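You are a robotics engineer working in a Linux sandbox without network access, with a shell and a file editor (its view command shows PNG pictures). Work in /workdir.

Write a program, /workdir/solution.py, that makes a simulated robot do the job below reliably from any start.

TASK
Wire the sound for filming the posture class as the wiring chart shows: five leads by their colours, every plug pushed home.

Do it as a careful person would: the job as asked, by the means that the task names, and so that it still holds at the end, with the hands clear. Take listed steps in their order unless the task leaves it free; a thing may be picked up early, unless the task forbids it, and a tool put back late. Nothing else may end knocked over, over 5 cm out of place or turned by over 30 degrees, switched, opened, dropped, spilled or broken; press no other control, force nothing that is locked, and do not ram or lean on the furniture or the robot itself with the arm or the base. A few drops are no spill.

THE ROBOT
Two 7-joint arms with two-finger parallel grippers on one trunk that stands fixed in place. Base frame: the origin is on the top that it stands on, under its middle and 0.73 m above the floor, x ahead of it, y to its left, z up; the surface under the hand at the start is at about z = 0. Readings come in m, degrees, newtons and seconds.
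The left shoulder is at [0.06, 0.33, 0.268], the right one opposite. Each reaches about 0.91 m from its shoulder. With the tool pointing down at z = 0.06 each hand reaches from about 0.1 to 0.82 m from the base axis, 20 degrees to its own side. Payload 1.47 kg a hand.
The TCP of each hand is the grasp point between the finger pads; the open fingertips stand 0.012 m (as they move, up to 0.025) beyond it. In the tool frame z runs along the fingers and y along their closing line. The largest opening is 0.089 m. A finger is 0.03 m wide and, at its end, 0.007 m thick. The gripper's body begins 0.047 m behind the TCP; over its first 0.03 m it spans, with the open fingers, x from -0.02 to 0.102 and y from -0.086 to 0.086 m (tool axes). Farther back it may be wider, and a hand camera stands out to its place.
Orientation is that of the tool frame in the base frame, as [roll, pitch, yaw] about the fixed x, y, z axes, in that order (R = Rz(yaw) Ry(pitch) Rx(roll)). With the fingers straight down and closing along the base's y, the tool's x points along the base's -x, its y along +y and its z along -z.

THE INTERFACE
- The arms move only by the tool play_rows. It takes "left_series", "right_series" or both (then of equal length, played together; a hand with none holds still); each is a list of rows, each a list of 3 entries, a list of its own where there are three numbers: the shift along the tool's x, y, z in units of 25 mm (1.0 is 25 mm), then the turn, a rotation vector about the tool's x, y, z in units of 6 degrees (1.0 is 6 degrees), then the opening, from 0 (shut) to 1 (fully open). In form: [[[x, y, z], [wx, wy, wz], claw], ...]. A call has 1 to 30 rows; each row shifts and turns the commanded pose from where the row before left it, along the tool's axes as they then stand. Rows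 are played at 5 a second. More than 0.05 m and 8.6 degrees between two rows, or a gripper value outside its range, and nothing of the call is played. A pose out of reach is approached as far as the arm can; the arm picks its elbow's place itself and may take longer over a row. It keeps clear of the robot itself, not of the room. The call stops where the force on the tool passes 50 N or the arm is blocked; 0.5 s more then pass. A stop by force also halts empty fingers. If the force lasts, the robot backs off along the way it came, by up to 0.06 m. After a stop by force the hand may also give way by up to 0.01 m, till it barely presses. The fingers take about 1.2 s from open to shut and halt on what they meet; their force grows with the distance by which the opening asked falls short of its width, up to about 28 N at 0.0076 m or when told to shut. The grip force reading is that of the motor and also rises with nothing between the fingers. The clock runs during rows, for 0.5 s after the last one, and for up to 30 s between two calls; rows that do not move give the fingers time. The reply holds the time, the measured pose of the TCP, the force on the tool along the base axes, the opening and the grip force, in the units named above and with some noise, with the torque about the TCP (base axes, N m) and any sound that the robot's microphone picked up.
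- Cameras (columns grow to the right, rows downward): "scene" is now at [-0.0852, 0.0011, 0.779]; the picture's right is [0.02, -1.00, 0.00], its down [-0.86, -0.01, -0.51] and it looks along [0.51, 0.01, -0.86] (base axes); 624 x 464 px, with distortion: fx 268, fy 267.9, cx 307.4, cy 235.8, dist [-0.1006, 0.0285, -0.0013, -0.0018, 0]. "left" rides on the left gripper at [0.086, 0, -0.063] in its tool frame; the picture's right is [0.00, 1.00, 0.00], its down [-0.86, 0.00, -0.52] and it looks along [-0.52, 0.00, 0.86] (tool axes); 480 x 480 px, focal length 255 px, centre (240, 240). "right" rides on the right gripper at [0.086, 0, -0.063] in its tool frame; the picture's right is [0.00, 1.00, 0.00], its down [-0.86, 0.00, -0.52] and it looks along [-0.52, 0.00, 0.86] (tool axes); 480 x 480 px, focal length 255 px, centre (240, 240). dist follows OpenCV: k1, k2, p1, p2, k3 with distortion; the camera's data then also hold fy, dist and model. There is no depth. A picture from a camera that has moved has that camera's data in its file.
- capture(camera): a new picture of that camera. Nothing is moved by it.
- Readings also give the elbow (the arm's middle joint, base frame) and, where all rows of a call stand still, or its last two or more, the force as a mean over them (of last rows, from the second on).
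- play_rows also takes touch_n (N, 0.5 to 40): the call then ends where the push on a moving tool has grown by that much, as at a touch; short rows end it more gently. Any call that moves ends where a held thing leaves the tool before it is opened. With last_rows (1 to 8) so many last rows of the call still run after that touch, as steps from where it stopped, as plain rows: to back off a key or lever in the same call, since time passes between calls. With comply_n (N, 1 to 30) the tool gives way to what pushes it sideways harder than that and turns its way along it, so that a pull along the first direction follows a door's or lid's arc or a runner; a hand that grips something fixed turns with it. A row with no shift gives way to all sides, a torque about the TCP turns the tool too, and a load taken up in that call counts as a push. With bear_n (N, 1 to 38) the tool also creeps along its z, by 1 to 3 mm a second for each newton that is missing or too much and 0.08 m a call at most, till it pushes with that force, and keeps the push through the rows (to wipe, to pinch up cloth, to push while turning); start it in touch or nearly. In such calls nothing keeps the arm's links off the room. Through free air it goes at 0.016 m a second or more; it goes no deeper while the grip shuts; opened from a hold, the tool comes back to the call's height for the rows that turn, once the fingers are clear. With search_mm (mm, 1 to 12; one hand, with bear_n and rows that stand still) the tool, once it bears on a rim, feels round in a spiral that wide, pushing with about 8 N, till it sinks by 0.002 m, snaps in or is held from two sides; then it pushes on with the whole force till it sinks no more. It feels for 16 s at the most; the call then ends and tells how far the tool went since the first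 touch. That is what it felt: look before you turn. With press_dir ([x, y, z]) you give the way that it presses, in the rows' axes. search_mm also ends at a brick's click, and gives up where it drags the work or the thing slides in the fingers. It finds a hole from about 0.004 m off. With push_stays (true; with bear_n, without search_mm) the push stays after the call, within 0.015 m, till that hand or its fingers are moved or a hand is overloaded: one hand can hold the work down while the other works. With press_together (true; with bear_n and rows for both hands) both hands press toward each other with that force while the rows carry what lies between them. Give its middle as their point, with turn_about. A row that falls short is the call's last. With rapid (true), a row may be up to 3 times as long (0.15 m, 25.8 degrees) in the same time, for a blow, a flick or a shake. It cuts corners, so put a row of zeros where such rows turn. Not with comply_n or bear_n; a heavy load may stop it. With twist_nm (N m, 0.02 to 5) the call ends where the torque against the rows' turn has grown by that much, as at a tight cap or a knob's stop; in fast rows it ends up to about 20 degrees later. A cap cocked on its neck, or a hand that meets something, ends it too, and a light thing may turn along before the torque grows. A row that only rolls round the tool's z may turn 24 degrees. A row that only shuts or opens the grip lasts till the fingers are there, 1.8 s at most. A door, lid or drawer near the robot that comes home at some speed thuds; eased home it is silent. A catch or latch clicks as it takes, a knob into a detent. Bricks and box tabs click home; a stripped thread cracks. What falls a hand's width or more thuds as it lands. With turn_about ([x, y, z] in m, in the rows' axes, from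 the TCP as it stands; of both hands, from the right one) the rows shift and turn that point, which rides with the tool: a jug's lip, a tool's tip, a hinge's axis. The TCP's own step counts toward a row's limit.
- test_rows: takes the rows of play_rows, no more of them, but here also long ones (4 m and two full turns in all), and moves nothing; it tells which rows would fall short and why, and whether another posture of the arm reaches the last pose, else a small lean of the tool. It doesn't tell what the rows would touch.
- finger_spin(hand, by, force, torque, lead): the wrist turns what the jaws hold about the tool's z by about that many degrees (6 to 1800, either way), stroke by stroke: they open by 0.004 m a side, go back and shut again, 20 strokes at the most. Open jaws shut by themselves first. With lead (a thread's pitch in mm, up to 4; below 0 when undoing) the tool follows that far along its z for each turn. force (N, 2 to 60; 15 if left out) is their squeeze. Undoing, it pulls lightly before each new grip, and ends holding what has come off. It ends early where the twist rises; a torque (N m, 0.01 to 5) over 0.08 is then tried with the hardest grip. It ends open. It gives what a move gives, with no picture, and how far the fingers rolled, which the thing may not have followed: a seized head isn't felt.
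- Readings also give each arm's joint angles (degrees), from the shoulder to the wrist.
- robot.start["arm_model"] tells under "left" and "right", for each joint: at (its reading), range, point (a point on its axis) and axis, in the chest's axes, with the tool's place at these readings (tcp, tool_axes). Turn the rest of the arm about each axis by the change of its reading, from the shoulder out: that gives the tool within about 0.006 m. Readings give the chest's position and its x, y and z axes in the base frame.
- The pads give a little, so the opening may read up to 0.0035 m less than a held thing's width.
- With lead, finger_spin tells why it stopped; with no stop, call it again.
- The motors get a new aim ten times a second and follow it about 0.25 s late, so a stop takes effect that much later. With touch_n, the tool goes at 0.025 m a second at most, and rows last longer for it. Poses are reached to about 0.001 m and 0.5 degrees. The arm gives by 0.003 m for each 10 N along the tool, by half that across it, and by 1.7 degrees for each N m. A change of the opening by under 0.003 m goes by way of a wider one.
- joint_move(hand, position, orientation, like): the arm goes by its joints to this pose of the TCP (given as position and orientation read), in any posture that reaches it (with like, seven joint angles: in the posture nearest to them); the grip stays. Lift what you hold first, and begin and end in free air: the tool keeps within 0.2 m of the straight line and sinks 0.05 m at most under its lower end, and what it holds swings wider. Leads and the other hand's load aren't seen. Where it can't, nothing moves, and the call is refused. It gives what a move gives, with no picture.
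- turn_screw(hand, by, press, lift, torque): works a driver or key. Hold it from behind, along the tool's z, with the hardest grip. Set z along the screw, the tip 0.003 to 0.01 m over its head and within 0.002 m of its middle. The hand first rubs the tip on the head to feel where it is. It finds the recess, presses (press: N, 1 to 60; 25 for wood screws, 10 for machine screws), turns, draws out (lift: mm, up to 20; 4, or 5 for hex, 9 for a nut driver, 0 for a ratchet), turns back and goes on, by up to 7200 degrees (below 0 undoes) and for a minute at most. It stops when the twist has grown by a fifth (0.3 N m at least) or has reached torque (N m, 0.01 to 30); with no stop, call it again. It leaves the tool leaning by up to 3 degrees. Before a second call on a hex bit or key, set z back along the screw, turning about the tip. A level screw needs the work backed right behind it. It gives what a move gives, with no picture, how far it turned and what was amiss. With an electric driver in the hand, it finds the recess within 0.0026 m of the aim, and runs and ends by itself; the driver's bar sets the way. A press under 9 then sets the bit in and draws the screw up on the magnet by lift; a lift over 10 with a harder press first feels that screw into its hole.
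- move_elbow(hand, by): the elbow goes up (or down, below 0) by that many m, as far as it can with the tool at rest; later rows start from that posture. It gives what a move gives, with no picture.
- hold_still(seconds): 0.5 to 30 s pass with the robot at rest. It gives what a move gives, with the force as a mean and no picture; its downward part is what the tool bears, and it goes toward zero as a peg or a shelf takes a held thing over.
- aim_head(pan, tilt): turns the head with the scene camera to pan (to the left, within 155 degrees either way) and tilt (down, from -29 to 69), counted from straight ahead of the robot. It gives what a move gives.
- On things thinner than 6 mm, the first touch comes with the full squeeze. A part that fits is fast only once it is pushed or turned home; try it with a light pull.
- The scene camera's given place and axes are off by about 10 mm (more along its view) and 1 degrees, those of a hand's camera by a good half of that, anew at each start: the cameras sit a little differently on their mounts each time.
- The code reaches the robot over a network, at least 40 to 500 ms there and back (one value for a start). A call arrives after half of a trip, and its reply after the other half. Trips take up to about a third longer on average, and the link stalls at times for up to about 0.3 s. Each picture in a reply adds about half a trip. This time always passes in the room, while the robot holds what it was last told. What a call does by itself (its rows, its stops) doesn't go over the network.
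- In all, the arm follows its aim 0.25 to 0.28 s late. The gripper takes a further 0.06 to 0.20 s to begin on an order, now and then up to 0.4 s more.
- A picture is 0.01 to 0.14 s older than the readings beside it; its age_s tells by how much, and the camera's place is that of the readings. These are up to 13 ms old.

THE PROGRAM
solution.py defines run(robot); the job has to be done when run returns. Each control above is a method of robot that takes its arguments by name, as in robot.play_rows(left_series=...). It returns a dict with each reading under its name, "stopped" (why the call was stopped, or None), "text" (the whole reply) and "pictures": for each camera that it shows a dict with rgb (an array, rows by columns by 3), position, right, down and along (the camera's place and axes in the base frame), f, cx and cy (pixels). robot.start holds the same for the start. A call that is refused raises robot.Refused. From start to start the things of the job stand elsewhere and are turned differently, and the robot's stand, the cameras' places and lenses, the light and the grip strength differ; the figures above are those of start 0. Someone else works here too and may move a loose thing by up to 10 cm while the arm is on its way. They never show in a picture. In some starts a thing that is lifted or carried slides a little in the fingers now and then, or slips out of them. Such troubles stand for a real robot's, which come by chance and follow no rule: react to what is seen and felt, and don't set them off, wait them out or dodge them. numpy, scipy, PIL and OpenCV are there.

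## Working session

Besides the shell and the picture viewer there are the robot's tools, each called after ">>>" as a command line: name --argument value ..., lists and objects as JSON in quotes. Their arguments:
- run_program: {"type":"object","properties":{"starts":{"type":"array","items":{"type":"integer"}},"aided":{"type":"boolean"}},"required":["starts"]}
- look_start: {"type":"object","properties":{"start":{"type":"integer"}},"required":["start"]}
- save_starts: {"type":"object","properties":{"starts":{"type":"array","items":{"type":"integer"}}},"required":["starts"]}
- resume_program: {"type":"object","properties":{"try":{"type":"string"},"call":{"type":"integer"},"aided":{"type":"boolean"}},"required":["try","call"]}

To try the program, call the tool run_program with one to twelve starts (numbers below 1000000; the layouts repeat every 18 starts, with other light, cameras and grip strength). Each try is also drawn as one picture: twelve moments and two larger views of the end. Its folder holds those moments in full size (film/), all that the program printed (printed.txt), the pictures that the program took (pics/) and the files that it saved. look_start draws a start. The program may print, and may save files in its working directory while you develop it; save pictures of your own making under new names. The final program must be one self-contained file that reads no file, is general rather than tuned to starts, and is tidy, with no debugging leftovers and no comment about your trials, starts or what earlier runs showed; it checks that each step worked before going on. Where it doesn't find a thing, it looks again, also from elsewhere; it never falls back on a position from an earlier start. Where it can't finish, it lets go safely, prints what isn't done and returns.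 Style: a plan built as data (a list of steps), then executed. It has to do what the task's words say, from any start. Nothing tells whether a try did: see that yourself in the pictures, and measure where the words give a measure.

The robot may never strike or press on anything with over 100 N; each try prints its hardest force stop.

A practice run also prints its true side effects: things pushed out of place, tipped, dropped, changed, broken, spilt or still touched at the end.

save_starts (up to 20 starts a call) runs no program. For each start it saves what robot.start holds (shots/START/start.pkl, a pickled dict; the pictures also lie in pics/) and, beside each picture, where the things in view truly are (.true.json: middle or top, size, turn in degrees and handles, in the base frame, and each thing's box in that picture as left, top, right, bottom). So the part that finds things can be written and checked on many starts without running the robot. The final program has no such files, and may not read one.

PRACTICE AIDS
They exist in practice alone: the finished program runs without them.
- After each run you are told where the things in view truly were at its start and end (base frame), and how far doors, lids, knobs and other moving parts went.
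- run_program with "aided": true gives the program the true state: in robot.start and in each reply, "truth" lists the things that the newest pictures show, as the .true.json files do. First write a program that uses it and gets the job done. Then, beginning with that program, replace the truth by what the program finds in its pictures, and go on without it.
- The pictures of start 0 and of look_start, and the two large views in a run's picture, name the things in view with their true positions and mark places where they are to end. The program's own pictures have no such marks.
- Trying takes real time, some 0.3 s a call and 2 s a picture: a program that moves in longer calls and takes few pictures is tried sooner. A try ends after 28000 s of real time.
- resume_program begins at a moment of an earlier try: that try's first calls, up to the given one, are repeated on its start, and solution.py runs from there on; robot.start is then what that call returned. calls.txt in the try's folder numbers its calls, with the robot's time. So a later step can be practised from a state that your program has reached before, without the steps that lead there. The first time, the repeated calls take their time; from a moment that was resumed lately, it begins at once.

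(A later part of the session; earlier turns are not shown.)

```bash
cd /workdir && sed -n 1,330p src/p4.py
```

```text
# ---------------------------------------------------------------- grasps

GRIP_BACK = 0.022
SHIFT_LIFT = 0.04


@dataclass(frozen=True)
class Grasp:
    """A way to take a lying plug: how far behind its shoulder, and how the hand is turned, leant and rolled."""
    back: float = GRIP_BACK
    skew: float = 0
    lean: float = 50
    roll: float = 0

    @property
    def penalty(self):
        return abs(wrap(2 * self.skew)) / 8 + abs(self.roll) / 4 + abs(self.back - 0.016) * 50

    @property
    def tread(self):
        """Half the length over which the pads come down beside the plug."""
        return 0.008 if self.lean > 40 else 0.016

    def gap(self, lead):
        a = np.radians(self.skew)
        return 2 * (lead.radius / abs(np.cos(a)) + self.tread * abs(np.tan(a)) + 0.0035)

    def pose(self, plug):
        """The hand's pose with the fingers astride the plug and their lowest corner just off what it lies on."""
        azimuth = azimuth_of(plug.direction) + self.skew
        roll = axis_rotation(heading(azimuth), np.radians(self.roll))
        R = roll @ leaning(azimuth, self.lean)
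        p = plug.at(-self.back) - R @ [-FINGER_HALF * np.sign(self.lean), 0, FINGER_END]
        outer = self.gap(plug.lead) / 2 + FINGER_THICK
        lowest = min((p + R @ [x, y, FINGER_END])[2] for x, y in product((-FINGER_HALF, FINGER_HALF), (-outer, outer)))
        return p + roll[:, 2] * (plug.shoulder[2] - plug.lead.radius + 0.0008 - lowest) / roll[2, 2], R

    def squared(self, plug):
        """The plug as it lies once the pads have shut on it."""
        direction = heading(azimuth_of(plug.direction) + wrap(2 * self.skew) / 2)
        return Plug(plug.lead, plug.at(-self.back) + direction * self.back, direction)

    def crowding(self, plug, views):
        """Square millimetres of cable under the fingers and between them."""
        centre = plug.at(-self.back) - UP * (plug.lead.radius - 0.003)
        half_width = self.gap(plug.lead) / 2 + FINGER_THICK
        grid = level_grid(centre, self.tread - 0.001, half_width, 0.001, azimuth_of(plug.direction) + self.skew)
        return covered(views, grid, plug).sum()


APPROACH_PENALTIES = {0: 0, 15: 0.4, -15: 0.6, 30: 1.2, -30: 2.5, 45: 3, -45: 5}
PLUGGING_GRASPS = [Grasp(skew=skew) for skew in (0, 10, -10, 20, -20, 30, -30)]
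SHIFTING_GRASPS = [Grasp(back, skew + reverse, lean, roll)
                   for back, reverse in product((0.022, 0.014, 0.006, 0.033), (0, 180))
                   for skew, lean, roll in [*product((0, 15, -15, 30, -30), (50, 25, 0), (0,)),
                                            *product((0, 15, -15), (0,), (10, -10, 18, -18))]]


def upright_pose(held, place, approach):
    """The hand's pose, reaching in towards that azimuth, with the held plug upright and its shoulder at the place."""
    R = leaning(approach + 180, -40)
    pointing = R @ held.direction
    R = axis_rotation(unit(pointing - UP), np.pi) @ axis_rotation(pointing, np.pi) @ R
    return place - R @ held.shoulder, R


def in_tool(plug, pose):
    return plug.carried(pose, (np.zeros(3), np.eye(3)))


def in_room(held, pose):
    return held.carried((np.zeros(3), np.eye(3)), pose)


def at_level(pose, z):
    return np.r_[pose[0][:2], z], pose[1]


def picking_stops(pose, height):
    """Stops to look at a plug, take it and lift it to that height."""
    return [(shifted(pose, UP * 0.09), 0.02), (shifted(pose, UP * 0.035), 0.002), (pose, 0.002), (at_level(pose, height), 0.015)]


def plugging_stops(held, socket, approach):
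    """Stops backwards: with the plug home, over the socket, and in the air before it."""
    home = upright_pose(held, socket.place, approach)
    hover = shifted(home, UP * (held.lead.pin + 0.012))
    before = at_level(shifted(hover, -heading(approach) * 0.07), max(CARRY_HEIGHT, hover[0][2]))
    return [(home, 0.0005), (hover, 0.004), (before, 0.015)]


@dataclass
class Move:
    """A planned pick; without an approach the plug is only to be shifted to a better place."""
    cost: float
    arm: Arm
    grasp: Grasp
    posture: np.ndarray
    approach: float = None


class HoleFinder:
    """What is believed about where the hole's mouth lies from the pin's tip: ahead, to the left and upwards.

    A light tap stops on the panel or, near the hole, lower down in its funnel; each tap narrows the belief.
    """

    STEP = 0.00025

    def __init__(self, lead, doubt):
        self.width, self.depth = lead.pin_radius * 1.2, lead.pin_radius * 1.3
        self.ahead, self.left, self.up = np.meshgrid(*(np.arange(-reach, reach, self.STEP) for reach in (0.011, 0.004, 0.005)), indexing="ij")
        self.belief = np.prod([(1 + (offset / spread) ** 2) ** -power for offset, spread, power in
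                               ((self.ahead, doubt, 1.2), (self.left, 0.001, 2), (self.up + 0.0005, 0.0014, 3))], axis=0)

    def miss(self, spot):
        return np.hypot(self.ahead - spot[0], self.left - spot[1])

    def aim(self):
        """The most promising spot for the next tap, at the likeliest level of the panel."""
        best = ndimage.gaussian_filter(self.belief.sum(axis=2), 0.35 * self.width / self.STEP, mode="constant").argmax()
        return np.array([self.ahead[..., 0].flat[best], self.left[..., 0].flat[best], np.average(self.up, weights=self.belief)])

    def note_tap(self, spot):
        """Takes in where a tap stopped; gives the chance that the pin is in the funnel."""
        miss = self.miss(spot)
        level = self.up - self.depth * np.maximum(1 - miss / self.width, 0)
        self.belief *= np.exp(-0.5 * ((spot[2] - level) / 0.0004) ** 2) + 0.01 + 0.3 * ((miss < 0.0007) & (spot[2] < level))
        self.belief /= self.belief.sum()
        return self.belief[miss < 0.6 * self.width].sum()

    def note_refusal(self, spot):
        """Takes in that the pin did not slide in when it was pressed here."""
        self.belief *= np.clip(self.miss(spot) / (0.6 * self.width), 0.45, 1) ** 3


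# ---------------------------------------------------------------- the workplace

SURVEY_STANDS = [((0.33, 0.25, 0.34), 0, 10), ((0.42, 0.40, 0.35), 120, 5), ((0.38, 0.04, 0.31), 50, 10),
                 ((0.17, -0.04, 0.21), 25, 58), ((0.3, -0.2, 0.34), 0, 10)]
MORE_SURVEY_STANDS = [((0.46, 0.44, 0.38), 150, 5), ((0.3, 0.46, 0.33), 0, 20), ((0.24, -0.3, 0.23), 10, 50),
                      ((0.44, -0.3, 0.38), 60, 0)]
OVERVIEW_STANDS = [((0.25, 0.21, 0.38), 0, 12)]
MORE_OVERVIEW_STANDS = [((0.38, 0.3, 0.38), 0, 5), ((0.3, 0.46, 0.36), 0, 10), ((0.16, 0.06, 0.33), 0, 5), ((0.36, 0.04, 0.34), 30, 5)]


class Cell:
    """The robot at its table, with what it has seen there."""

    def __init__(self, robot):
        self.robot, self.reading = robot, robot.start
        self.arms = {name: Arm(self, name) for name in HANDS}
        self.sockets, self.views, self.snapped = {}, [], False

    def call(self, control, **arguments):
        try:
            reply = getattr(self.robot, control)(**arguments)
        except self.robot.Refused as refusal:
            log("refused", control, refusal, np.round(arguments.get("like", 0)), [a.joints.round() for a in self.arms.values()], arguments.get("hand"))  #DEV
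            raise Refusal(f"{control} was refused: {refusal}") from None
        self.reading = {**self.reading, **reply}
        self.snapped |= "snap" in reply["text"]
        return reply

    def anchors(self, lead):
        """Where the lead rises from the sockets that it is plugged into."""
        return [socket.place + UP * (BODY + RELIEF) for socket in self.sockets.values() if socket.lead == lead]

    def obstacles(self):
        """Upright boxes over the devices, the chart, the plugs that stand in sockets and the things to the right."""
        wall = (0.95, 0, 0, 0.25, 1.0, 1.5)
        if len(self.sockets) < len(PANELS):
            return [wall, (0.46, 0, 0, 0.14, 0.55, 0.12), (0.48, 0.33, 0, 0.12, 0.18, 0.19), (0.78, 0, 0, 0.25, 1.0, 0.28),
                    (0.4, -0.8, 0, 0.25, 0.42, 0.06)]
        x, y, _ = self.sockets["MUSIC"].place
        return [wall, (x + 0.3, y + 0.04, 0, 0.18, 0.22, 0.1), (x + 0.3, y + 0.04, 0, 0.135, 0.22, 0.27),
                (0.3, y - 0.8, 0, 0.2, 0.42, 0.055), (0.7, -0.9, 0, 0.2, 0.42, 0.3)] + self.device_boxes()

    def device_boxes(self):
        boxes = []
        for socket in self.sockets.values():
            for near, far, half_width, top in PANELS[socket.label].blocks:
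                x, y, _ = socket.place + heading(socket.turn) * (near + far) / 2
                boxes.append((x, y, socket.turn, (far - near) / 2, half_width, top))
            if socket.lead:
                boxes.append((*socket.place[:2], 0, socket.lead.radius, socket.lead.radius, socket.place[2] + BODY + RELIEF))
        return boxes

    # ------------------------------------------------------------ looking

    def looks(self, stands):
        """Pictures from stands of (camera place, azimuth, tilt), given for the left arm and mirrored for the right."""
        views = []
        for arm in sorted(self.arms.values(), key=lambda arm: arm.side * arm.pose[0][1]):
            for (x, y, z), azimuth, tilt in stands:
                try:
                    if y < 0.2:
                        arm.other.park()
                    arm.go(camera_pose((x, y * arm.side, z), azimuth * arm.side, tilt))
                    arm.set_gap(FULL_GAP)
                    views.append(arm.look())
                except Setback as setback:
                    log("stand", (x, y, z), setback)  #DEV
                    continue
        return views

    def survey(self):
        """Finds and names the empty sockets, and learns how the hand cameras sit."""
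        arms, sightings, views = list(self.arms.values()), [], []
        wanted = [label for label in PANELS if label not in self.sockets or not self.sockets[label].lead]
        for stands in (SURVEY_STANDS, MORE_SURVEY_STANDS):
            new = self.looks(stands)
            views += new
            sightings += [(view, pixel) for view in new
                          for pixel in find_rings(view, np.array([0.45, 0, 0.045]), 0.2, 0.58, scales=(0.93, 1.1))]
            if not sightings:
                continue
            if not self.sockets:
                for tolerance in (0.014, 0.004):
                    calibrate(arms, group_sightings(sightings, tolerance, 2))
            found = name_sockets(group_sightings(sightings, 0.002, 2), wanted)
            if len(found) == len(wanted):
                break
        else:
            raise Setback("not all of the sockets were found")
        for arm in arms:
            arm.white = colour_cast([view for view in views if view.arm is arm])
        for socket in found.values():
            self.sockets.setdefault(socket.label, socket)
        for socket in found.values():
            self.relocate(self.sockets[socket.label], socket.place, socket.turn)

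    def relocate(self, socket, place, turn):
        """Notes a socket's new place; the other sockets of the mixer go with it."""
        R, old, by = axis_rotation(UP, np.radians(turn - socket.turn)), socket.place, turn - socket.turn
        for other in self.sockets.values():
            if other is socket or PANELS[other.label].blocks == PANELS[socket.label].blocks:
                other.place, other.turn = place + R @ (other.place - old), other.turn + by

    def ring_sightings(self, socket, views):
        """The socket's ring in those pictures that show it about where it was; farther off, its label must suit."""
        sightings = []
        for view in views:
            for pixel in find_rings(view, socket.place, 0.008, 0.008, least=0.8)[:1]:
                place = view.at_height(pixel, socket.place[2])
                if norm(place - socket.place) < 0.005 or read_label(place, [view], list(PANELS))[0].argmax() == list(PANELS).index(socket.label):
                    sightings.append((view, pixel))
        return sightings

    def loose_plugs(self, lead, views):
        """The lead's plugs that lie on the table, the surest first."""
        plugs, boxes = [], self.obstacles()
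        for score, plug in sorted((pair for view in views for pair in lying_plugs(view, lead)), key=lambda pair: -pair[0]):
            apart = all(norm(plug.at(-BODY / 2) - other.at(-BODY / 2)) > 0.015 for other in plugs)
            if score > 0.68 and apart and box_distance(plug.at(-BODY / 2), boxes[:3] + boxes[4:]) > 0:
                plugs.append(plug)
        return plugs

    def find_plugs(self, lead):
        """Looks over the table, and from more places if need be, for the lead's ends that are not plugged in."""
        wanted = 2 - len(self.anchors(lead))
        self.views = self.looks(OVERVIEW_STANDS)
        plugs = self.loose_plugs(lead, self.views)
        if len(plugs) < wanted:
            self.views += self.looks(MORE_OVERVIEW_STANDS)
            plugs = self.loose_plugs(lead, self.views)
        return plugs[:wanted]

    # ------------------------------------------------------------ planning

    def has_room(self, grasp, plug):
        """Whether the hand fits at the plug, and the plug can turn square to the pads."""
        (p, R), balls, boxes = grasp.pose(plug), hand_balls(grasp.gap(plug.lead)), self.obstacles()
        tip = grasp.squared(plug).at(plug.lead.pin)
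        return ((box_distance(p + balls[:, :3] @ R.T, boxes) - balls[:, 3]).min() > 0.002
                and (grasp.skew % 180 == 0 or box_distance(tip, boxes) > 0.003))

    def ranked(self, grasps, plug, views, most_crowding):
        """The grasps that have room and are not too crowded, as (penalty, grasp), the best first."""
        crowded = [(grasp.crowding(plug, views), grasp) for grasp in grasps if self.has_room(grasp, plug)]
        return sorted(((grasp.penalty + crowding / 4, grasp) for crowding, grasp in crowded if crowding <= most_crowding),
                      key=lambda pair: pair[0])

    def plugging_routes(self, arm, held, socket):
        """The ways from the air before the socket into it, as (cost, approach, posture before it), the best first."""
        found = []
        for approach, penalty in APPROACH_PENALTIES.items():
            chains, costs = arm.routes(plugging_stops(held, socket, approach), gap=2 * held.lead.radius + 0.009, other_at=Arm.PARKED)
            penalty += 2 * socket.failed_approaches.count(approach)
            found += [(cost + penalty, approach, chain[-1]) for chain, cost in zip(chains[::4], costs[::4])]
        return sorted(found, key=lambda route: route[0])

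    def plan_plugging(self, plug, socket, views, arms):
        """The best way to take the plug so that it can go straight into the socket, if there is one."""
        grasps, moves = self.ranked(PLUGGING_GRASPS, plug, views, 12)[:3], []
        for arm in arms:
            ends, pairs = None, []
            for penalty, grasp in grasps:
                pose = grasp.pose(plug)
                held = in_tool(grasp.squared(plug), pose)
                chains, costs = arm.routes(picking_stops(pose, CARRY_HEIGHT), gap=grasp.gap(plug.lead), other_at=Arm.PARKED)
                if len(chains) and ends is None:
                    ends = self.plugging_routes(arm, held, socket)
                for (chain, cost), (more, approach, before) in product(zip(chains[::4], costs[::4]), ends or []):
                    total = penalty + cost + more + norm(before - chain[-1]) / 60
                    pairs.append((Move(total, arm, grasp, chain[0], approach), chain[-1], before, held))
            pairs.sort(key=lambda pair: pair[0].cost)
            moves += islice((move for move, lifted, before, held in pairs[:10] + pairs[10:400:6]
                             if arm.line_is_clear(lifted, before, held, gap=2 * plug.lead.radius, other_at=Arm.PARKED)), 1)
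        return min(moves, key=lambda move: move.cost, default=None)

    def plan_shifting(self, plug, views, arms):
        """The best way to take the plug at all, if there is one."""
        best = None
        for (penalty, grasp), arm in product(self.ranked(SHIFTING_GRASPS, plug, views, 60)[:40], arms):
            if best is not None and penalty + 0.5 > best.cost:
                break
            pose = grasp.pose(plug)
            chains, costs = arm.routes(picking_stops(pose, pose[0][2] + SHIFT_LIFT), gap=grasp.gap(plug.lead), other_at=Arm.PARKED)
            if len(chains) and (best is None or penalty + costs.min() < best.cost):
                best = Move(penalty + costs.min(), arm, grasp, chains[costs.argmin(), 0])
        return best

    def plan_move(self, plug, socket, views, present=None):
        """A move into the socket or else, or without one, to a better place; an arm that is present is preferred."""
        for arms in ([present] if present else [], self.arms.values()):
            move = socket and self.plan_plugging(plug, socket, views, arms)
            if move:
                return move
        for arms in ([present] if present else [], self.arms.values()):
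```

```bash
cd /workdir && sed -n 331,640p src/p4.py
```

```text
            move = self.plan_shifting(plug, views, arms)
            if move:
                return move
        raise Setback(f"no hand can get at the {plug.lead.colour} plug")

    def free_places(self, plug):
        """Places where the plug could be laid clear of cables and within its lead's reach, the nearest first."""
        others = [lead for lead in LEADS if lead != plug.lead]
        front = self.sockets["MUSIC"].place[0] - 0.085
        table = level_grid(np.array([0.24, 0, 0.003]), 0.2, 0.45, 0.003)
        clutter = covered(self.views, table, leads=others) + 0.3 * covered(self.views, table, plug, [plug.lead])
        clutter, anchors, places = cv2.blur(clutter, (19, 19)), self.anchors(plug.lead), []
        for (row, column), turn in product(product(range(0, len(table), 7), range(0, table.shape[1], 7)), (0, 30, -30, 60, -60, 90, -90)):
            spot = np.r_[table[row, column, :2], plug.lead.radius]
            step, direction = spot - plug.at(-GRIP_BACK), heading(azimuth_of(plug.direction) + turn)
            reach = all(norm(spot - anchor) < max(0.27, norm(plug.shoulder - anchor)) for anchor in anchors)
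            if reach and 0.14 < spot[0] < front and abs(spot[1]) < 0.38:
                cost = norm(step) / 0.06 + max(-dot(step, plug.direction), 0) / 0.04 + abs(turn) / 25 + 150 * clutter[row, column]
                places.append((cost, Plug(plug.lead, spot + direction * GRIP_BACK, direction)))
        return [place for _, place in sorted(places, key=lambda pair: pair[0])]

    # ------------------------------------------------------------ taking and laying down

    def look_closely(self, arm, plug):
        """The lying plug as the hand over it sees it, and that picture."""
        view = arm.look()
        score, seen = match_plug(view, view.tint(plug.lead), plug.lead, plug.at(-0.016), UP,
                                 heading(azimuth_of(plug.direction) + np.arange(-40, 41, 10.0)))
        seen, misfit = fit_plug(seen, [view], np.array([0.01, 0.01, 0.0001, 0.5, 0.002]))
        log("close", round(score, 2), round(misfit, 3), ((seen.shoulder - plug.shoulder) * 1000).round(), truth(self, seen))  #DEV
        if score < 0.5 or misfit > 0.08:
            raise Setback(f"the {plug.lead.colour} plug is not where it was seen")
        return seen, view

    def close_in(self, plug, socket):
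        """Brings a hand over the plug and measures it from there; gives the plug and the move to make."""
        move = self.plan_move(plug, socket, self.views)
        for _ in range(3):
            arm = move.arm
            log("move", plug.shoulder.round(3), round(float(azimuth_of(plug.direction))), arm.name, move.grasp, move.approach, round(move.cost, 1), move.posture.round())  #DEV
            arm.other.park()
            arm.set_gap(0.055)
            arm.travel([move.posture])
            plug, view = self.look_closely(arm, plug)
            move = self.plan_move(plug, socket, [view], arm)
            if move.arm is arm:
                log("then", move.grasp, move.approach, round(move.cost, 1), round(np.abs(move.posture - arm.joints).max()))  #DEV
                if np.abs(move.posture - arm.joints).max() > 12:
                    arm.travel([move.posture])
                return plug, move
            self.views = [view]
            arm.rise(CARRY_HEIGHT)
        raise Setback(f"no steady way to take the {plug.lead.colour} plug was found")

    def pick(self, plug, move):
        """Takes the plug; tells whether it sits well enough in the fingers to be plugged in."""
        arm, grasp, width = move.arm, move.grasp, 2 * plug.lead.radius
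        arm.slide(shifted(grasp.pose(plug), UP * 0.085))
        seen, _ = self.look_closely(arm, plug)
        if norm(seen.shoulder - plug.shoulder) > 0.008:
            raise Setback(f"the {plug.lead.colour} plug has moved")
        plug, pose = seen, grasp.pose(seen)
        arm.set_gap(grasp.gap(plug.lead))
        if arm.slide(shifted(pose, UP * 0.015), touch_n=6):
            raise Setback(f"the hand met something over the {plug.lead.colour} plug")
        arm.slide(pose, step=0.003, touch_n=4)
        arm.set_gap(0.0)
        short = arm.pose[0][2] - pose[0][2]
        log("shut", arm.gap, ((arm.pose[0] - pose[0]) * 1000).round(1), truth(self, plug))  #DEV
        if not 0.003 < arm.gap < width + 0.002:
            raise Setback(f"the fingers shut to {arm.gap * 1000:.0f} mm on the {plug.lead.colour} plug")
        arm.holding = Hold(plug, pose, arm.gap, in_tool(grasp.squared(plug), arm.pose))
        return move.approach is not None and arm.gap > width - 0.0015 and short < 0.002

    def lay_down(self, arm, socket=None):
        """Lays the held plug on a free part of the table, if possible so that it can be taken for the socket."""
        plug, taken = arm.holding.plug, arm.holding.pose
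        arm.rise(taken[0][2] + SHIFT_LIFT)
        places = self.free_places(plug)
        for fussy, place in [(True, place) for place in places[:20] if socket] + [(False, place) for place in places[:200]]:
            R = axis_rotation(UP, angle_about(UP, plug.direction, place.direction))
            pose = place.shoulder + R @ (taken[0] - plug.shoulder) + UP * 0.001, R @ taken[1]
            chains, costs = arm.routes([(pose, 0.005), (shifted(pose, UP * (SHIFT_LIFT if arm.pose[0][2] < 0.1 else 0.1)), 0.015)])
            goals = chains[np.argsort(costs + norm(chains[:, -1] - arm.joints) / 40)[:24:3], -1]
            goals = [goal for goal in goals if arm.line_is_clear(arm.joints, goal, arm.holding.held)]
            if goals and not (fussy and self.plan_plugging(place, socket, [], self.arms.values()) is None):
                log("lay", place.shoulder.round(3), round(float(azimuth_of(place.direction))), fussy)  #DEV
                arm.travel(goals)
                arm.slide(pose, step=0.005, touch_n=3)
                arm.let_go(2 * plug.lead.radius + 0.009)
                return arm.rise(CARRY_HEIGHT)
        raise Setback(f"there is no free place for the {plug.lead.colour} plug")

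    def recover(self):
        """After a setback: lays down what is still held, and takes the hands up."""
        for arm in self.arms.values():
            if arm.holding and arm.gap > 0.003:
                try:
                    self.lay_down(arm)
                except Setback:
                    arm.slide(at_level(arm.pose, 0.03), step=0.005, touch_n=3)
            if arm.opening == 0:
                arm.let_go(arm.gap + 0.009)
            arm.rise(CARRY_HEIGHT)

    # ------------------------------------------------------------ plugging in

    def line_up(self, arm, socket, approach):
        """Measures the plug in the fingers and the ring under it; gives the hand's pose with the plug home."""
        hold, lead = arm.holding, arm.holding.held.lead
        for _ in range(3):
            if arm.slide(plugging_stops(hold.held, socket, approach)[1][0], touch_n=8):
                raise Setback(f"the hand met something on its way to {socket.label}")
            arm.check_hold()
            view, guess = arm.look(), in_room(hold.held, arm.pose)
            plug = held_plug(view, guess)
            if plug is None:
                raise Setback(f"the {lead.colour} plug cannot be made out in the fingers")
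            slid = dot(plug.shoulder - guess.shoulder, guess.direction)
            hold.held = in_tool(Plug(lead, plug.at(lead.pin) - guess.direction * lead.pin, guess.direction), arm.pose)
            sightings = self.ring_sightings(socket, [view])
            off = view.at_height(sightings[0][1], socket.place[2]) - socket.place if sightings else np.zeros(3)
            log("hover slid", round(slid * 1000, 1), "side", round(dot(plug.at(lead.pin) - guess.shoulder, arm.pose[1][:, 1]) * 1000, 1), "ring", (off * 1000).round(1) if sightings else None, truth(self, plug), brief(arm))  #DEV
            if sightings:
                along = unit(view.ray(sightings[0][1]) * [1, 1, 0])
                self.relocate(socket, socket.place + off - along * np.clip(dot(off, along), -0.001, 0.001), socket.turn)
            if abs(slid) < 0.003 and norm(off) < 0.004:
                return upright_pose(hold.held, socket.place, approach)
        raise Setback(f"the {lead.colour} plug does not stay put over {socket.label}")

    def feel_in(self, arm, mouth, approach):
        """Taps with the pin round the hand's pose for the hole's mouth, until the pin slides into the hole."""
        lead = arm.holding.held.lead
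        finder, axes = HoleFinder(lead, 0.002), np.stack([heading(approach), heading(approach + 90), UP], axis=1)

        def spot():
            return (arm.pose[0] - mouth[0]) @ axes

        for _ in range(24):
            aim = finder.aim()
            over = shifted(mouth, axes @ aim + UP * 0.002)
            arm.slide(shifted(over, UP * 0.002), step=0.004)
            arm.slide(over, step=0.002)
            arm.slide(shifted(over, -UP * (0.0045 + finder.depth)), step=0.0007, touch_n=1.5)
            arm.check_hold()
            chance = finder.note_tap(spot())
            log("  tap", (aim * 1000).round(1), (spot() * 1000).round(1), round(chance, 2), brief(arm))  #DEV
            if chance > 0.5 or spot()[2] < aim[2] - finder.depth:
                level = aim[2] - finder.depth
                arm.slide(at_level(arm.pose, mouth[0][2] + level - 0.004), step=0.001, touch_n=6)
                log("  try", (spot() * 1000).round(1), brief(arm))  #DEV
                if spot()[2] < level - 0.002:
                    return
                finder.note_refusal(spot())
            arm.slide(shifted(arm.pose, UP * max(aim[2] + 0.002 - spot()[2], 0.002)), step=0.004)
        raise Setback("the pin did not find the hole")

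    def press_home(self, arm, home, idle_force):
        """Pushes the plug down step by step, giving way sideways, until it snaps in; tells whether it did."""
        self.snapped, push = False, np.zeros(3)
        while not self.snapped and push[2] < 28 and arm.pose[0][2] > home[0][2] - 0.012:
            give = np.clip(0.0002 * push, -0.0012, 0.0012) * [1, 1, 0] * (norm(push[:2]) > 1.2)
            arm.slide(shifted(arm.pose, give - UP * 0.003), step=0.002, rest=3)
            arm.check_hold()
            push = arm.reading("force") - idle_force
            log("  push", ((arm.pose[0] - home[0]) * 1000).round(1), brief(arm))  #DEV
        arm.slide(shifted(arm.pose, UP * 0.0002 * max(push[2] - 3, 0)), step=0.002)
        return self.snapped

    def plug_in(self, arm, socket):
        """Carries the held plug to the socket, pushes it home and lets go."""
        lead = arm.holding.held.lead
        arm.rise(CARRY_HEIGHT)
        arm.check_hold()
        routes = sorted(self.plugging_routes(arm, arm.holding.held, socket), key=lambda route: route[0] + norm(route[2] - arm.joints) / 60)
        _, approach, _ = routes[arm.travel([before for _, _, before in routes[:60]])]
        log("before", approach, arm.joints.round(), brief(arm))  #DEV
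        arm.check_hold()
        arm.look()  #DEV
        try:
            home = self.line_up(arm, socket, approach)
            self.call("hold_still", seconds=0.8)
            idle_force = arm.reading("force")
            self.feel_in(arm, shifted(home, UP * lead.pin), approach)
            snapped = self.press_home(arm, home, idle_force)
        except Setback:
            socket.failed_approaches.append(approach)
            arm.slide(shifted(arm.pose, UP * 0.015))
            arm.slide(plugging_stops(arm.holding.held, socket, approach)[2][0])
            raise
        socket.lead, socket.home = lead, snapped
        arm.look()  #DEV
        log("DONE", socket.label, snapped, truth(self, Plug(lead, socket.place, -UP)))  #DEV
        arm.let_go(2 * lead.radius + 0.009)
        start = arm.pose
        arm.slide(shifted(start, UP * 0.015 - heading(approach) * 0.04))
        arm.slide(shifted(start, UP * 0.09 - heading(approach) * 0.1))
        arm.look()  #DEV

    def connect(self, lead, label, partner):
        """Plugs an end of the lead into the socket, first shifting that end if it cannot be taken as it lies."""
        socket = self.sockets[label]
        for _ in range(4):
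            log("==", lead.colour, label, "t", self.reading["time"])  #DEV
            plugs = self.find_plugs(lead)
            if not plugs:
                raise Setback(f"no loose {lead.colour} plug is to be seen")
            sightings = self.ring_sightings(socket, self.views)
            if sightings:
                self.relocate(socket, np.mean([view.at_height(pixel, socket.place[2]) for view, pixel in sightings], axis=0), socket.turn)
            side = np.sign(socket.place[1] - self.sockets[partner].place[1])
            plug, move = self.close_in(max(plugs, key=lambda plug: side * plug.shoulder[1]), socket)
            if self.pick(plug, move):
                return self.plug_in(move.arm, socket)
            self.lay_down(move.arm, socket)
        raise Setback(f"the {lead.colour} plug could not be taken so that it fits {label}")

    # ------------------------------------------------------------ before and after

    def free_tucked_ends(self):
        """Draws forward the plugs whose cable runs under a device, so that pulling the lead will not drag it."""
        for _ in range(4):
            self.views = self.looks(OVERVIEW_STANDS)
            tucked = [plug for lead in LEADS for plug in self.loose_plugs(lead, self.views)[:2]
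                      if box_distance(plug.at(-np.arange(0.05, 0.12, 0.01)), self.device_boxes()).min() == 0]
            log("tucked", [(plug.lead.colour, plug.shoulder.round(3)) for plug in tucked])  #DEV
            if not tucked:
                return
            plug, move = self.close_in(tucked[0], None)
            self.pick(plug, move)
            self.lay_down(move.arm)

    def top_first(self, leads):
        """The leads in an order in which those on top come first, else as near to the given one as may be."""
        under = {lead: overlaid(self.views, lead) for lead in leads}
        log("overlay", [(a.colour, b.colour, round(v)) for a in leads for b, v in under[a].items() if v > 2])  #DEV
        return min(permutations(leads), key=lambda order: sum(min(under[first][later], 20) + 2 * (leads.index(first) > leads.index(later))
                                                              for first, later in combinations(order, 2)))

    def inspect(self):
        """Looks whether the plugs are still in: a socket whose ring shows is empty again."""
        self.views = self.looks(OVERVIEW_STANDS)
        for socket in self.sockets.values():
            if socket.lead and self.ring_sightings(socket, self.views):
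                log("EMPTY AGAIN", socket.label)  #DEV
                socket.lead, socket.home = None, False

    def withdraw(self):
        for arm in self.arms.values():
            arm.rise(CARRY_HEIGHT)
            arm.park()


# ---------------------------------------------------------------- the job

CHART = {GREEN: ("MUSIC OUT", "MUSIC"), BLUE: ("CAM IN", "CAM"), YELLOW: ("CLIP OUT", "CLIP"),
         PURPLE: ("SPKR IN", "SPKR"), RED: ("MIC OUT", "MIC")}


@dataclass
class Step:
    """A piece of the job: a method of the cell with its arguments, and the socket that it fills, if any."""
    words: str
    action: object
    arguments: tuple = ()
    socket: Socket = None


PREPARING = [Step("find the sockets", Cell.survey), Step("free the ends that are tucked in", Cell.free_tucked_ends)]
FINISHING = [Step("take the hands clear", Cell.withdraw)]


def wiring_plan(cell):
    """The steps still to do, lead by lead; each lead goes into its device first, which keeps the cable off the mixer."""
    steps = [Step(f"plug the {lead.colour} lead into {label}", Cell.connect, (lead, label, partner), cell.sockets[label])
             for lead in cell.top_first(list(CHART)) for label, partner in permutations(CHART[lead])]
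    return [step for step in steps if not step.socket.home] + [Step("look the wiring over", Cell.inspect)]


def execute(cell, plan):
    """Carries out the steps, each with a second try after a setback."""
    for step, attempt in ((step, attempt) for step in plan for attempt in range(2)):
        if attempt == 0 or failed:
            if step.socket and (step.socket.lead or cell.setbacks > 6): failed = False; continue  #DEV
            try:
                step.action(cell, *step.arguments)
                failed = False
            except Setback as setback:
                log("SETBACK", step.words, setback); cell.setbacks += 1  #DEV
                failed = True
                cell.recover()


def run(robot):
    cell = Cell(robot)
    cell.setbacks = 0  #DEV
    for arm in cell.arms.values():
        arm.rise(0.28)
    execute(cell, PREPARING)
    for _ in range(3):
        if not all(socket.lead for socket in cell.sockets.values()):
            execute(cell, wiring_plan(cell))
    execute(cell, FINISHING)
    print("home", sum(s.home for s in cell.sockets.values()), "not:", [s.label for s in cell.sockets.values() if not s.home], "setbacks", cell.setbacks)
```

```bash
cd /workdir && cat src/p2.py; cat sb.py pv.py replay.py
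```

```text
# ---------------------------------------------------------------- pictures

class View:
    """A hand camera's picture; its pose includes the arm's present estimate of the camera's mounting error."""

    def __init__(self, picture, arm):
        self.arm, self.rgb = arm, np.asarray(picture["rgb"])
        self.given_place = np.array(picture["position"], float)
        self.given_axes = np.stack([picture["right"], picture["down"], picture["along"]], axis=1).astype(float)
        self.focal, self.middle = picture["f"], np.array([picture["cx"], picture["cy"]])
        self.hand_pose, self.gap = arm.pose, arm.gap
        self.tints = {}

    def mounted(self, mount=None):
        mount = self.arm.mount if mount is None else mount
        return self.given_place + self.given_axes @ mount[:3], self.given_axes @ Rotation.from_rotvec(mount[3:]).as_matrix()

    @property
    def place(self):
        return self.mounted()[0]

    def project(self, points, mount=None):
        """Column and row of points, counted from the middle of the first pixel."""
        place, axes = self.mounted(mount)
        local = (points - place) @ axes
        return self.focal * local[..., :2] / np.maximum(local[..., 2:], 1e-3) + self.middle - 0.5

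    def ray(self, pixel):
        return unit(self.mounted()[1] @ np.r_[(pixel + 0.5 - self.middle) / self.focal, 1.0])

    def at_height(self, pixel, z):
        ray = self.ray(pixel)
        return self.place + ray * (z - self.place[2]) / ray[2]

    def sees(self, points, border=5):
        pixels = self.project(points)
        return np.all((pixels > border) & (pixels < np.array(self.rgb.shape[1::-1]) - 1 - border), axis=-1)

    def sample(self, image, points, outside=0.0):
        pixels = self.project(points).astype(np.float32)
        return cv2.remap(image, pixels[..., 0], pixels[..., 1], cv2.INTER_LINEAR,
                         borderMode=cv2.BORDER_CONSTANT, borderValue=outside)

    @property
    def grey(self):
        return self.rgb.astype(np.float32).mean(axis=2)

    def tint(self, lead):
        """How fully each pixel has the lead's colour, from 0 to 1."""
        if lead not in self.tints:
            rgb = cv2.GaussianBlur(self.rgb.astype(np.float32), (0, 0), 0.6) / self.arm.white.astype(np.float32)
            chroma = rgb @ np.exp(1j * np.radians(np.array([0, 120, 240]) - lead.hue)).astype(np.complex64)
            pure = chroma.real - 3.5 * np.maximum(np.abs(chroma.imag) - 0.14 * chroma.real - 3, 0)
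            self.tints[lead] = np.clip((pure / (rgb.max(axis=2) + 25) / lead.saturation - 0.15) / 0.7, 0, 1)
        return self.tints[lead]

    def unhidden(self):
        """1 where no finger covers the picture, else 0."""
        (p, R), mask = self.hand_pose, np.ones(self.rgb.shape[:2], np.float32)
        for side in (-1, 1):
            for xs, ys, zs in (((-0.016, 0.016), (0, 0.009), (-0.02, 0.026)), ((-0.018, 0.018), (0.002, 0.042), (-0.06, -0.018))):
                corners = np.array([(x, side * (self.gap / 2 + y), z) for x, y, z in product(xs, ys, zs)])
                pixels = np.round(self.project(p + corners @ R.T)).astype(np.int32)
                cv2.fillConvexPoly(mask, cv2.convexHull(pixels), 0.0)
        return mask


def sheet(centre, ahead, left, half_length, half_width, step):
    """Points of a flat sheet: the rows run against the first direction, the columns against the second."""
    rows, columns = (step * np.arange(round(half / step), -round(half / step) - 1, -1) for half in (half_length, half_width))
    return centre + rows[:, None, None] * ahead + columns[None, :, None] * left


def level_grid(centre, half_length, half_width, step, azimuth=0.0):
    return sheet(centre, heading(azimuth), heading(azimuth + 90), half_length, half_width, step)


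def correlation(image, pattern, least_contrast):
    """Normalised correlation with a pattern of odd size, centred on each pixel; low where the image is flat."""
    pattern = (pattern - pattern.mean()) / pattern.std() / pattern.size
    size = pattern.shape[::-1]
    variance = cv2.blur(image * image, size) - cv2.blur(image, size) ** 2
    return cv2.filter2D(image, -1, pattern.astype(np.float32)) / np.sqrt(np.maximum(variance, least_contrast ** 2))


def peaks(score, least, apart):
    """Local maxima as (row, column, value), to a fraction of a pixel, best first."""
    tops = (score == cv2.dilate(score, np.ones((apart, apart), np.uint8))) & (score > least)
    found = []
    for i, j in np.argwhere(tops[1:-1, 1:-1]) + 1:
        offsets = [(a - c) / (2 * min(a - 2 * b + c, -1e-9)) for a, b, c in (score[i - 1:i + 2, j], score[i, j - 1:j + 2])]
        found.append((i + offsets[0], j + offsets[1], float(score[i, j])))
    return sorted(found, key=lambda peak: -peak[2])


def grid_point(grid, row, column):
    return grid[0, 0] + (grid[1, 0] - grid[0, 0]) * row + (grid[0, 1] - grid[0, 0]) * column


def colour_cast(views):
    """The colour of the pale table in these pictures, relative to grey."""
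    pixels = np.concatenate([view.rgb[:270:4, ::4].reshape(-1, 3) for view in views]).astype(float)
    brightness = pixels.mean(axis=1)
    pale = (brightness > np.median(brightness)) & (pixels.max(axis=1) < 250)
    return np.median(pixels[pale] / brightness[pale, None], axis=0) if pale.any() else np.ones(3)


# ---------------------------------------------------------------- sockets

def find_rings(view, centre, half_length, half_width, scales=(1.0,), least=0.84):
    """Pixels of the white socket rings that show about a level area, best first."""
    step = 0.0006
    grid = level_grid(centre, half_length + 0.014, half_width + 0.014, step)
    image = view.sample(view.grey, grid)
    score = np.zeros_like(image)
    for scale in scales:
        half = round(1.35 * RING_RADIUS * scale / step)
        r = np.hypot(*np.mgrid[-half:half + 1, -half:half + 1]) * step / scale
        for hole in HOLE_RADII:
            ring = np.clip((RING_RADIUS - r) / 0.0016 + 0.5, 0, 1) * np.clip((r - hole) / 0.0016 + 0.5, 0, 1)
            score = np.maximum(score, correlation(image, ring, 12))
    spots = [grid_point(grid, row, column) for row, column, _ in peaks(score, least, 21)]
    return [view.project(spot) for spot in spots if view.sees(spot, 14)]


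def nearest_point(places, rays):
    across = np.eye(3) - rays[:, :, None] * rays[:, None, :]
    return np.linalg.solve(across.sum(axis=0) + 1e-9 * np.eye(3), apply(across, places).sum(axis=0))


def group_sightings(sightings, tolerance, least_views):
    """Sorts (view, pixel) sightings into groups whose rays meet in one point on top of a device."""
    places = np.array([view.place for view, _ in sightings])
    rays = np.array([view.ray(pixel) for view, pixel in sightings])
    heights = np.arange(0.02, 0.1, tolerance / 3)
    trials = (places[:, None] + rays[:, None] * ((heights - places[:, 2:]) / rays[:, 2:])[..., None]).reshape(-1, 3)
    misses = norm(np.cross(trials[:, None] - places, rays))
    groups = []
    while True:
        best = np.maximum(1 - (misses / tolerance) ** 2, 0).sum(axis=1).argmax()
        members = {}
        for i in np.argsort(-misses[best]):
            if misses[best, i] < tolerance:
                members[sightings[i][0]] = i
        chosen = list(members.values())
        if len(chosen) < least_views:
            return groups
        misses[:, chosen] = np.inf
        if norm(np.cross(rays[chosen][:, None], rays[chosen])).max() > 0.2:
            groups.append((nearest_point(places[chosen], rays[chosen]), [sightings[i] for i in chosen]))


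def calibrate(arms, groups):
    """Fits both cameras' mounting errors and the rings' places to the sightings; gives the typical miss in pixels."""
    by_view = {}
    for k, (_, sightings) in enumerate(groups):
        for view, pixel in sightings:
            by_view.setdefault(view, []).append((k, *pixel))
    by_view = {view: np.array(rows) for view, rows in by_view.items()}

    def misses(x):
        mounts, points = dict(zip(arms, x[:12].reshape(2, 6))), x[12:].reshape(-1, 3)
        errors = [view.project(points[rows[:, 0].astype(int)], mounts[view.arm]) - rows[:, 1:] for view, rows in by_view.items()]
        return np.r_[np.concatenate(errors).ravel() / 0.25, x[:12] / np.tile([0.008] * 3 + [0.015] * 3, 2)]

    guess = np.concatenate([arm.mount for arm in arms] + [point for point, _ in groups])
    fit = least_squares(misses, guess, loss="soft_l1", x_scale=0.001, max_nfev=60)
    for arm, mount in zip(arms, fit.x[:12].reshape(2, 6)):
        arm.mount = mount
    return np.median(np.abs(fit.fun[:-12])) * 0.25


def label_pattern(label, step):
    """The word as it is printed before its socket, white on black."""
    sheet = Image.new("L", (400, 80))
    ImageDraw.Draw(sheet).text((10, 10), label, fill=255, font=ImageFont.load_default(48), stroke_width=1)
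    width, height = PANELS[label].lettering
    word = np.asarray(sheet.crop(sheet.getbbox()).resize((round(width / step), round(height / step)), Image.BOX), np.float32)
    rows, columns = (round(size / step) + 1 - have for size, have in zip((0.009, 0.036), word.shape))
    word = np.pad(word, ((rows // 2, rows - rows // 2), (columns // 2, columns - columns // 2)))
    return cv2.GaussianBlur(word, (0, 0), 0.0007 / step)


def read_label(place, views, labels):
    """For each label: how well it matches the print before the ring, and the device's turn at the best match."""
    step, turns = 0.0005, np.arange(-60, 61, 2.5)
    patterns, greys = [label_pattern(label, step) for label in labels], [view.grey for view in views]
    scores = []
    for turn in turns:
        grid = level_grid(place - heading(turn) * LABEL_AHEAD, 0.005, 0.019, step, turn)
        strip = np.mean([view.sample(grey, grid) for view, grey in zip(views, greys)], axis=0)
        scores.append([cv2.matchTemplate(strip, pattern, cv2.TM_CCOEFF_NORMED).max() for pattern in patterns])
    return np.max(scores, axis=0), turns[np.argmax(scores, axis=0)]


def name_sockets(groups, labels):
    """Gives each label the ring whose print and height suit it, where there is one."""
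    if not groups:
        return {}
    readings = [read_label(place, [view for view, _ in sightings], labels) for place, sightings in groups]
    tops = np.array([PANELS[label].top for label in labels])
    merit = np.array([match - np.minimum(np.abs(place[2] - tops) / 0.02, 1) for (match, _), (place, _) in zip(readings, groups)])
    merit = np.maximum(merit, 0.25)
    return {labels[j]: Socket(labels[j], groups[i][0], readings[i][1][j])
            for i, j in zip(*linear_sum_assignment(-merit)) if merit[i, j] > 0.25}


import sys,glob,re
for d in sorted(glob.glob('runs/%03d_*'%int(sys.argv[1])),key=lambda d:int(d.split('start')[1])):
    t=0; out=[]
    for l in open(d+'/log.txt'):
        if l.startswith('=='): t=l.split()[-1]
        if l.startswith('SETBACK') or 'EMPTY' in l or (l.startswith('DONE') and 'False' in l): out.append(f'  {float(t):.0f} '+re.sub(r'SETBACK |plug the |lead into |the ','',l.strip())[:95])
    print(d[5:],'refused',open(d+'/log.txt').read().count('refused joint'),'lays',open(d+'/log.txt').read().count('\nlay ')); print('\n'.join(out)) if out else 0
# pv.py RUN cols size  start:time[:n][:o] ...   -> the n pictures from that time on (o = top-down ortho)
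import sys,glob,cv2
from vu import *
def pictures(run,s):
    d='runs/%03d_start%s'%(int(run),s)
    ts=[(int(l.split()[0]),float(l.split()[1])) for l in open(d+'/calls.txt') if 'capture' in l]
    fs=[f for f in sorted(glob.glob(d+'/pics/*.png'),key=lambda f:int(f.split('/')[-1].split('_')[0])) if '/000_' not in f]
    return list(zip(ts[-len(fs):],fs))
if __name__=='__main__':
  ims=[]; size=int(sys.argv[3])
  for a in sys.argv[4:]:
    a=a.split(':'); P=pictures(sys.argv[1],a[0]); n=int(a[2]) if len(a)>2 else 1
    sel=[p for p in P if p[0][1]>=float(a[1])][:n] if n>0 else [p for p in P if p[0][1]<=float(a[1])][n:]
    for (c,t),f in sel:
        im=cv2.imread(f)[:,:,::-1]
        if len(a)>3 and a[3]=='c': im=im[60:330,105:375]
        if len(a)>3 and a[3]=='h': im=im[170:440,105:375]
        im=cv2.resize((255*(im/255.)**.85).astype(np.uint8),(size,size),interpolation=cv2.INTER_AREA if size<len(im) else cv2.INTER_CUBIC).copy()
        cv2.putText(im,f'{a[0]} t{t:.0f} c{c} '+f.split('/')[-1][:-4],(3,14),0,0.5,(255,0,255),1); ims.append(im)
  save('a',tile(ims,int(sys.argv[2])))
from off import *
from vu import load
from pv import pictures
import os,re,sys
m=module('p1','p2','p3','p4','dev'); m.log=lambda *a:None
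def view(cell,f,gap=0.089):
    h='left' if 'left' in f else 'right'; arm=cell.arms[h]; v0=m.View(cell.robot.start['pictures'][h],arm); v=m.View(load(f),arm)
    p0,R0=cell.start_pose[h]; Rt=v.given_axes@v0.given_axes.T@R0; v.hand_pose=(v.given_place-Rt@R0.T@(v0.given_place-p0),Rt); v.gap=gap; return v
def cell_at(run,s,t,n=2):
    cell=m.Cell(FakeRobot(pickle.load(open(f'shots/{s%18}/start.pkl','rb')))); cell.start_pose={h:a.pose for h,a in cell.arms.items()}
    P=pictures(run,s); c=f'v/cell{run}_{s}.pkl'; arms=list(cell.arms.values())
    if not os.path.exists(c):
        t0=[float(l.split()[-1]) for l in open(f'runs/{run:03d}_start{s}/log.txt') if l.startswith('==')][0]; V=[view(cell,f) for (_,tt),f in P if tt<t0][:18]
        S=[(v,p) for v in V for p in m.find_rings(v,np.array([0.45,0,0.045]),0.15,0.58,scales=(0.93,1.1))]
        for tol in (0.014,0.004): G=m.group_sightings(S,tol,2); m.calibrate(arms,G)
        K=m.name_sockets(m.group_sightings(S,0.002,2),list(m.PANELS))
        pickle.dump(({k:(x.place,x.turn) for k,x in K.items()},[(a.mount,m.colour_cast([v for v in V if v.arm is a])) for a in arms]),open(c,'wb'))
    K,A=pickle.load(open(c,'rb')); cell.sockets={k:m.Socket(k,*x) for k,x in K.items()}
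    for a,(mo,w) in zip(arms,A): a.mount,a.white=mo,w
    now=0
    for l in open(f'runs/{run:03d}_start{s}/log.txt'):
        if l.startswith('=='): now=float(l.split()[-1]); lead=[x for x in m.LEADS if x.colour==l.split()[1]][0]
        if now>=t-1: break
        if l.startswith('DONE'): cell.sockets[re.match(r'DONE (.*) (True|False)',l)[1]].lead=lead
    cell.views=[view(cell,f) for (c,tt),f in P if tt>t+.2 and load(f)['position'][2]>.3][:n]
    return cell
L={l.colour[0]:l for l in m.LEADS}
def why(cell,plug):
    out={}
    for g in m.SHIFTING_GRASPS:
        if not cell.has_room(g,plug): k='room'
        elif g.crowding(plug,cell.views)>60: k='crowd'
        else:
            pose=g.pose(plug); k=''
            for a in cell.arms.values():
                for i,(ps,mg) in enumerate(m.picking_stops(pose,pose[0][2]+.04)):
                    q=a.linkage.postures(ps)
                    if not len(q): k+=f' ik{i}'; break
                    th,ro=a.clearance(q[::3],gap=g.gap(plug.lead),other_at=m.Arm.PARKED)
                    if not ((th>mg)&(ro>.005)).any(): k+=f' thing{i}' if not (th>mg).any() else f' robot{i}'; break
                else: k+=' ok'
        out[k]=out.get(k,0)+1
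    return out
if __name__=='__main__':
  for a in sys.argv[2:]:
    s,t,c=a.split(':'); cell=cell_at(int(sys.argv[1]),int(s),float(t))
    for p in cell.loose_plugs(L[c],cell.views)[:2]:
        print(a,p.shoulder.round(3),round(m.azimuth_of(p.direction)),'dev %.3f'%m.box_distance(p.at(-.014),cell.device_boxes()),why(cell,p))
```

```bash
cd /workdir && python3 sb.py 18 | cut -c1-120 | head -120; cat t17.py; cat vu.py; cat off.py
```

```text
018_start1 refused 3 lays 11
  163 green MUSIC no hand can get at green plug
  173 green MUSIC no hand can get at green plug
  429 yellow CLIP OUT right arm has no clear way
  874 purple SPKR IN purple plug could not be taken so that it fits SPKR IN
  1227 purple SPKR IN purple plug could not be taken so that it fits SPKR IN
  1594 green MUSIC no hand can get at green plug
  1597 green MUSIC no hand can get at green plug
018_start2 refused 19 lays 9
  197 purple SPKR IN no hand can get at purple plug
  229 purple SPKR IN right arm has no clear way
  491 green MUSIC no hand can get at green plug
  540 green MUSIC no hand can get at green plug
018_start3 refused 1 lays 4
018_start4 refused 4 lays 1
  157 green MUSIC no hand can get at green plug
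  166 green MUSIC no hand can get at green plug
  329 yellow CLIP OUT no hand can get at yellow plug
  339 yellow CLIP OUT no hand can get at yellow plug
  343 yellow CLIP no hand can get at yellow plug
  347 yellow CLIP no hand can get at yellow plug
  784 yellow CLIP OUT no hand can get at yellow plug
  784 EMPTY AGAIN CAM IN
018_start5 refused 2 lays 0
  183 green MUSIC no hand can get at green plug
  196 green MUSIC no hand can get at green plug
  259 DONE CAM False TRUE [ 3. -1.4 4.9] tilt 9
  351 yellow CLIP OUT no hand can get at yellow plug
  363 yellow CLIP OUT no hand can get at yellow plug
  443 purple SPKR IN no hand can get at purple plug
  455 purple SPKR IN no hand can get at purple plug
  609 red MIC left arm has no clear way
018_start6 refused 15 lays 5
  0 free ends that are tucked in there is no free place for purple plug
  0 free ends that are tucked in there is no free place for purple plug
  692 purple SPKR IN right arm was stopped on its way: stopped (right hand): held thing left tool; co
  784 purple SPKR IN right arm was stopped on its way: stopped (right hand): held thing left tool; co
  831 purple SPKR hand met something over purple plug
  871 purple SPKR hand met something over purple plug
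  969 red MIC OUT left arm has no clear way
018_start7 refused 1 lays 5
  85 green MUSIC OUT no hand can get at green plug
  127 green MUSIC OUT no hand can get at green plug
  797 DONE SPKR False TRUE [0.8 0.1 2.7] tilt 1
018_start10 refused 3 lays 3
  145 green MUSIC no hand can get at green plug
  154 green MUSIC no hand can get at green plug
  546 purple SPKR no hand can get at purple plug
  558 purple SPKR no hand can get at purple plug
  743 green MUSIC green plug does not stay put over MUSIC
  870 purple SPKR no hand can get at purple plug
  879 purple SPKR no hand can get at purple plug
018_start11 refused 1 lays 9
  990 purple SPKR pin did not find hole
  1350 red MIC OUT left arm has no clear way
  1469 red MIC hand met something over red plug
  1503 red MIC fingers shut to 0 mm on red plug
  1549 red MIC hand met something over red plug
  1571 red MIC hand met something over red plug
  1612 red MIC hand met something over red plug
018_start12 refused 2 lays 2
  552 yellow CLIP OUT left arm has no clear way
  569 yellow CLIP OUT left arm has no clear way
  1015 yellow CLIP OUT no hand can get at yellow plug
  1018 yellow CLIP OUT no hand can get at yellow plug
  1026 yellow CLIP OUT no hand can get at yellow plug
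  1030 yellow CLIP OUT no hand can get at yellow plug
018_start13 refused 2 lays 14
  751 purple SPKR IN purple plug could not be taken so that it fits SPKR IN
  897 purple SPKR IN purple plug could not be taken so that it fits SPKR IN
  1264 purple SPKR IN purple plug could not be taken so that it fits SPKR IN
018_start16 refused 4 lays 7
  196 green MUSIC OUT pin did not find hole
  518 green MUSIC no hand can get at green plug
  530 green MUSIC no hand can get at green plug
  533 blue CAM IN right arm has no clear way
  546 blue CAM IN right arm has no clear way
  1042 purple SPKR right arm has no clear way
  1104 purple SPKR pin did not find hole
from off import *
from vu import *
import json
ims=[]
for s in range(18):
    c=load(f'shots/{s}/pics/000_scene.png')
    im=ortho(c,0.05,0.56,-0.52,0.52,0.003,0.0022).copy(); im=(255*(im/255.)**1.0).astype(np.uint8)
    T=json.load(open(f'shots/{s}/pics/000_scene.true.json')); T=T if isinstance(T,list) else T.get('things',T)
    for t in T:
        if 'plug' in t['name']:
            x,y,z=t['centre']; cv2.circle(im,(int((0.52-y)/.0022),int((0.56-x)/.0022)),7,{'r':(255,0,0),'y':(255,200,0),'g':(0,200,0),'b':(0,0,255),'p':(200,0,255)}[t['name'][0]],1)
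    cv2.putText(im,str(s),(3,18),0,0.7,(255,0,255),2); ims.append(im)
save('a',tile(ims,4))
import numpy as np, cv2, json, pickle
def load(path):
    c=json.load(open(path.replace('.png','.json')))
    c={k:(np.array(v) if isinstance(v,list) else v) for k,v in c.items()}
    c['rgb']=cv2.imread(path)[:,:,::-1].copy(); return c
def proj(c,P):
    d=np.asarray(P,float)-c['position']; z=d@c['along']
    x=d@c['right']/z; y=d@c['down']/z
    if 'dist' in c:
        k1,k2,p1,p2,k3=c['dist']; r=x*x+y*y; f=1+k1*r+k2*r*r
        x,y=x*f+2*p1*x*y+p2*(r+2*x*x), y*f+p1*(r+2*y*y)+2*p2*x*y
    return np.stack([c['f']*x+c['cx'],c.get('fy',c['f'])*y+c['cy']],-1)
def ray(c,uv):
    d=c['along']+c['right']*(uv[0]-c['cx'])/c['f']+c['down']*(uv[1]-c['cy'])/c['f']; return d/np.linalg.norm(d)
def ortho(c,x0,x1,y0,y1,z,res):
    X,Y=np.meshgrid(np.arange(x1,x0,-res),np.arange(y1,y0,-res),indexing='ij')
    uv=proj(c,np.stack([X,Y,np.full_like(X,z)],-1)).astype(np.float32)
    return cv2.remap(c['rgb'],uv[...,0]-.5,uv[...,1]-.5,cv2.INTER_CUBIC)
def tile(ims,n):
    h=max(i.shape[0] for i in ims); w=max(i.shape[1] for i in ims)
    ims=[cv2.copyMakeBorder(i,0,h-i.shape[0],0,w-i.shape[1],cv2.BORDER_CONSTANT) for i in ims]
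    while len(ims)%n: ims.append(np.zeros_like(ims[0]))
    return np.vstack([np.hstack(ims[i:i+n]) for i in range(0,len(ims),n)])
def save(name,im): cv2.imwrite('/workdir/v/'+name+'.png',im[:,:,::-1])
import pickle,numpy as np,types,time,cv2
from vu import save,tile
np.set_printoptions(precision=4,suppress=True,linewidth=170)
def module(*parts):
    m=types.ModuleType('m'); import sys; sys.modules['m']=m
    exec(compile(''.join(open('/workdir/src/%s.py'%p).read() for p in parts),'sol','exec'),m.__dict__); return m
class FakeRobot:
    class Refused(Exception): pass
    def __init__(s,start): s.start=start
def survey(m,path):
    start,out,truth=pickle.load(open(path,'rb'))
    cell=m.Cell(FakeRobot(start)); views=[]
    for h in m.HANDS: views.append(m.View(start['pictures'][h],cell.arms[h]))
    for h,r in out:
        cell.reading=r; views.append(m.View(r['pictures'][h],cell.arms[h]))
    return cell,views,truth
```

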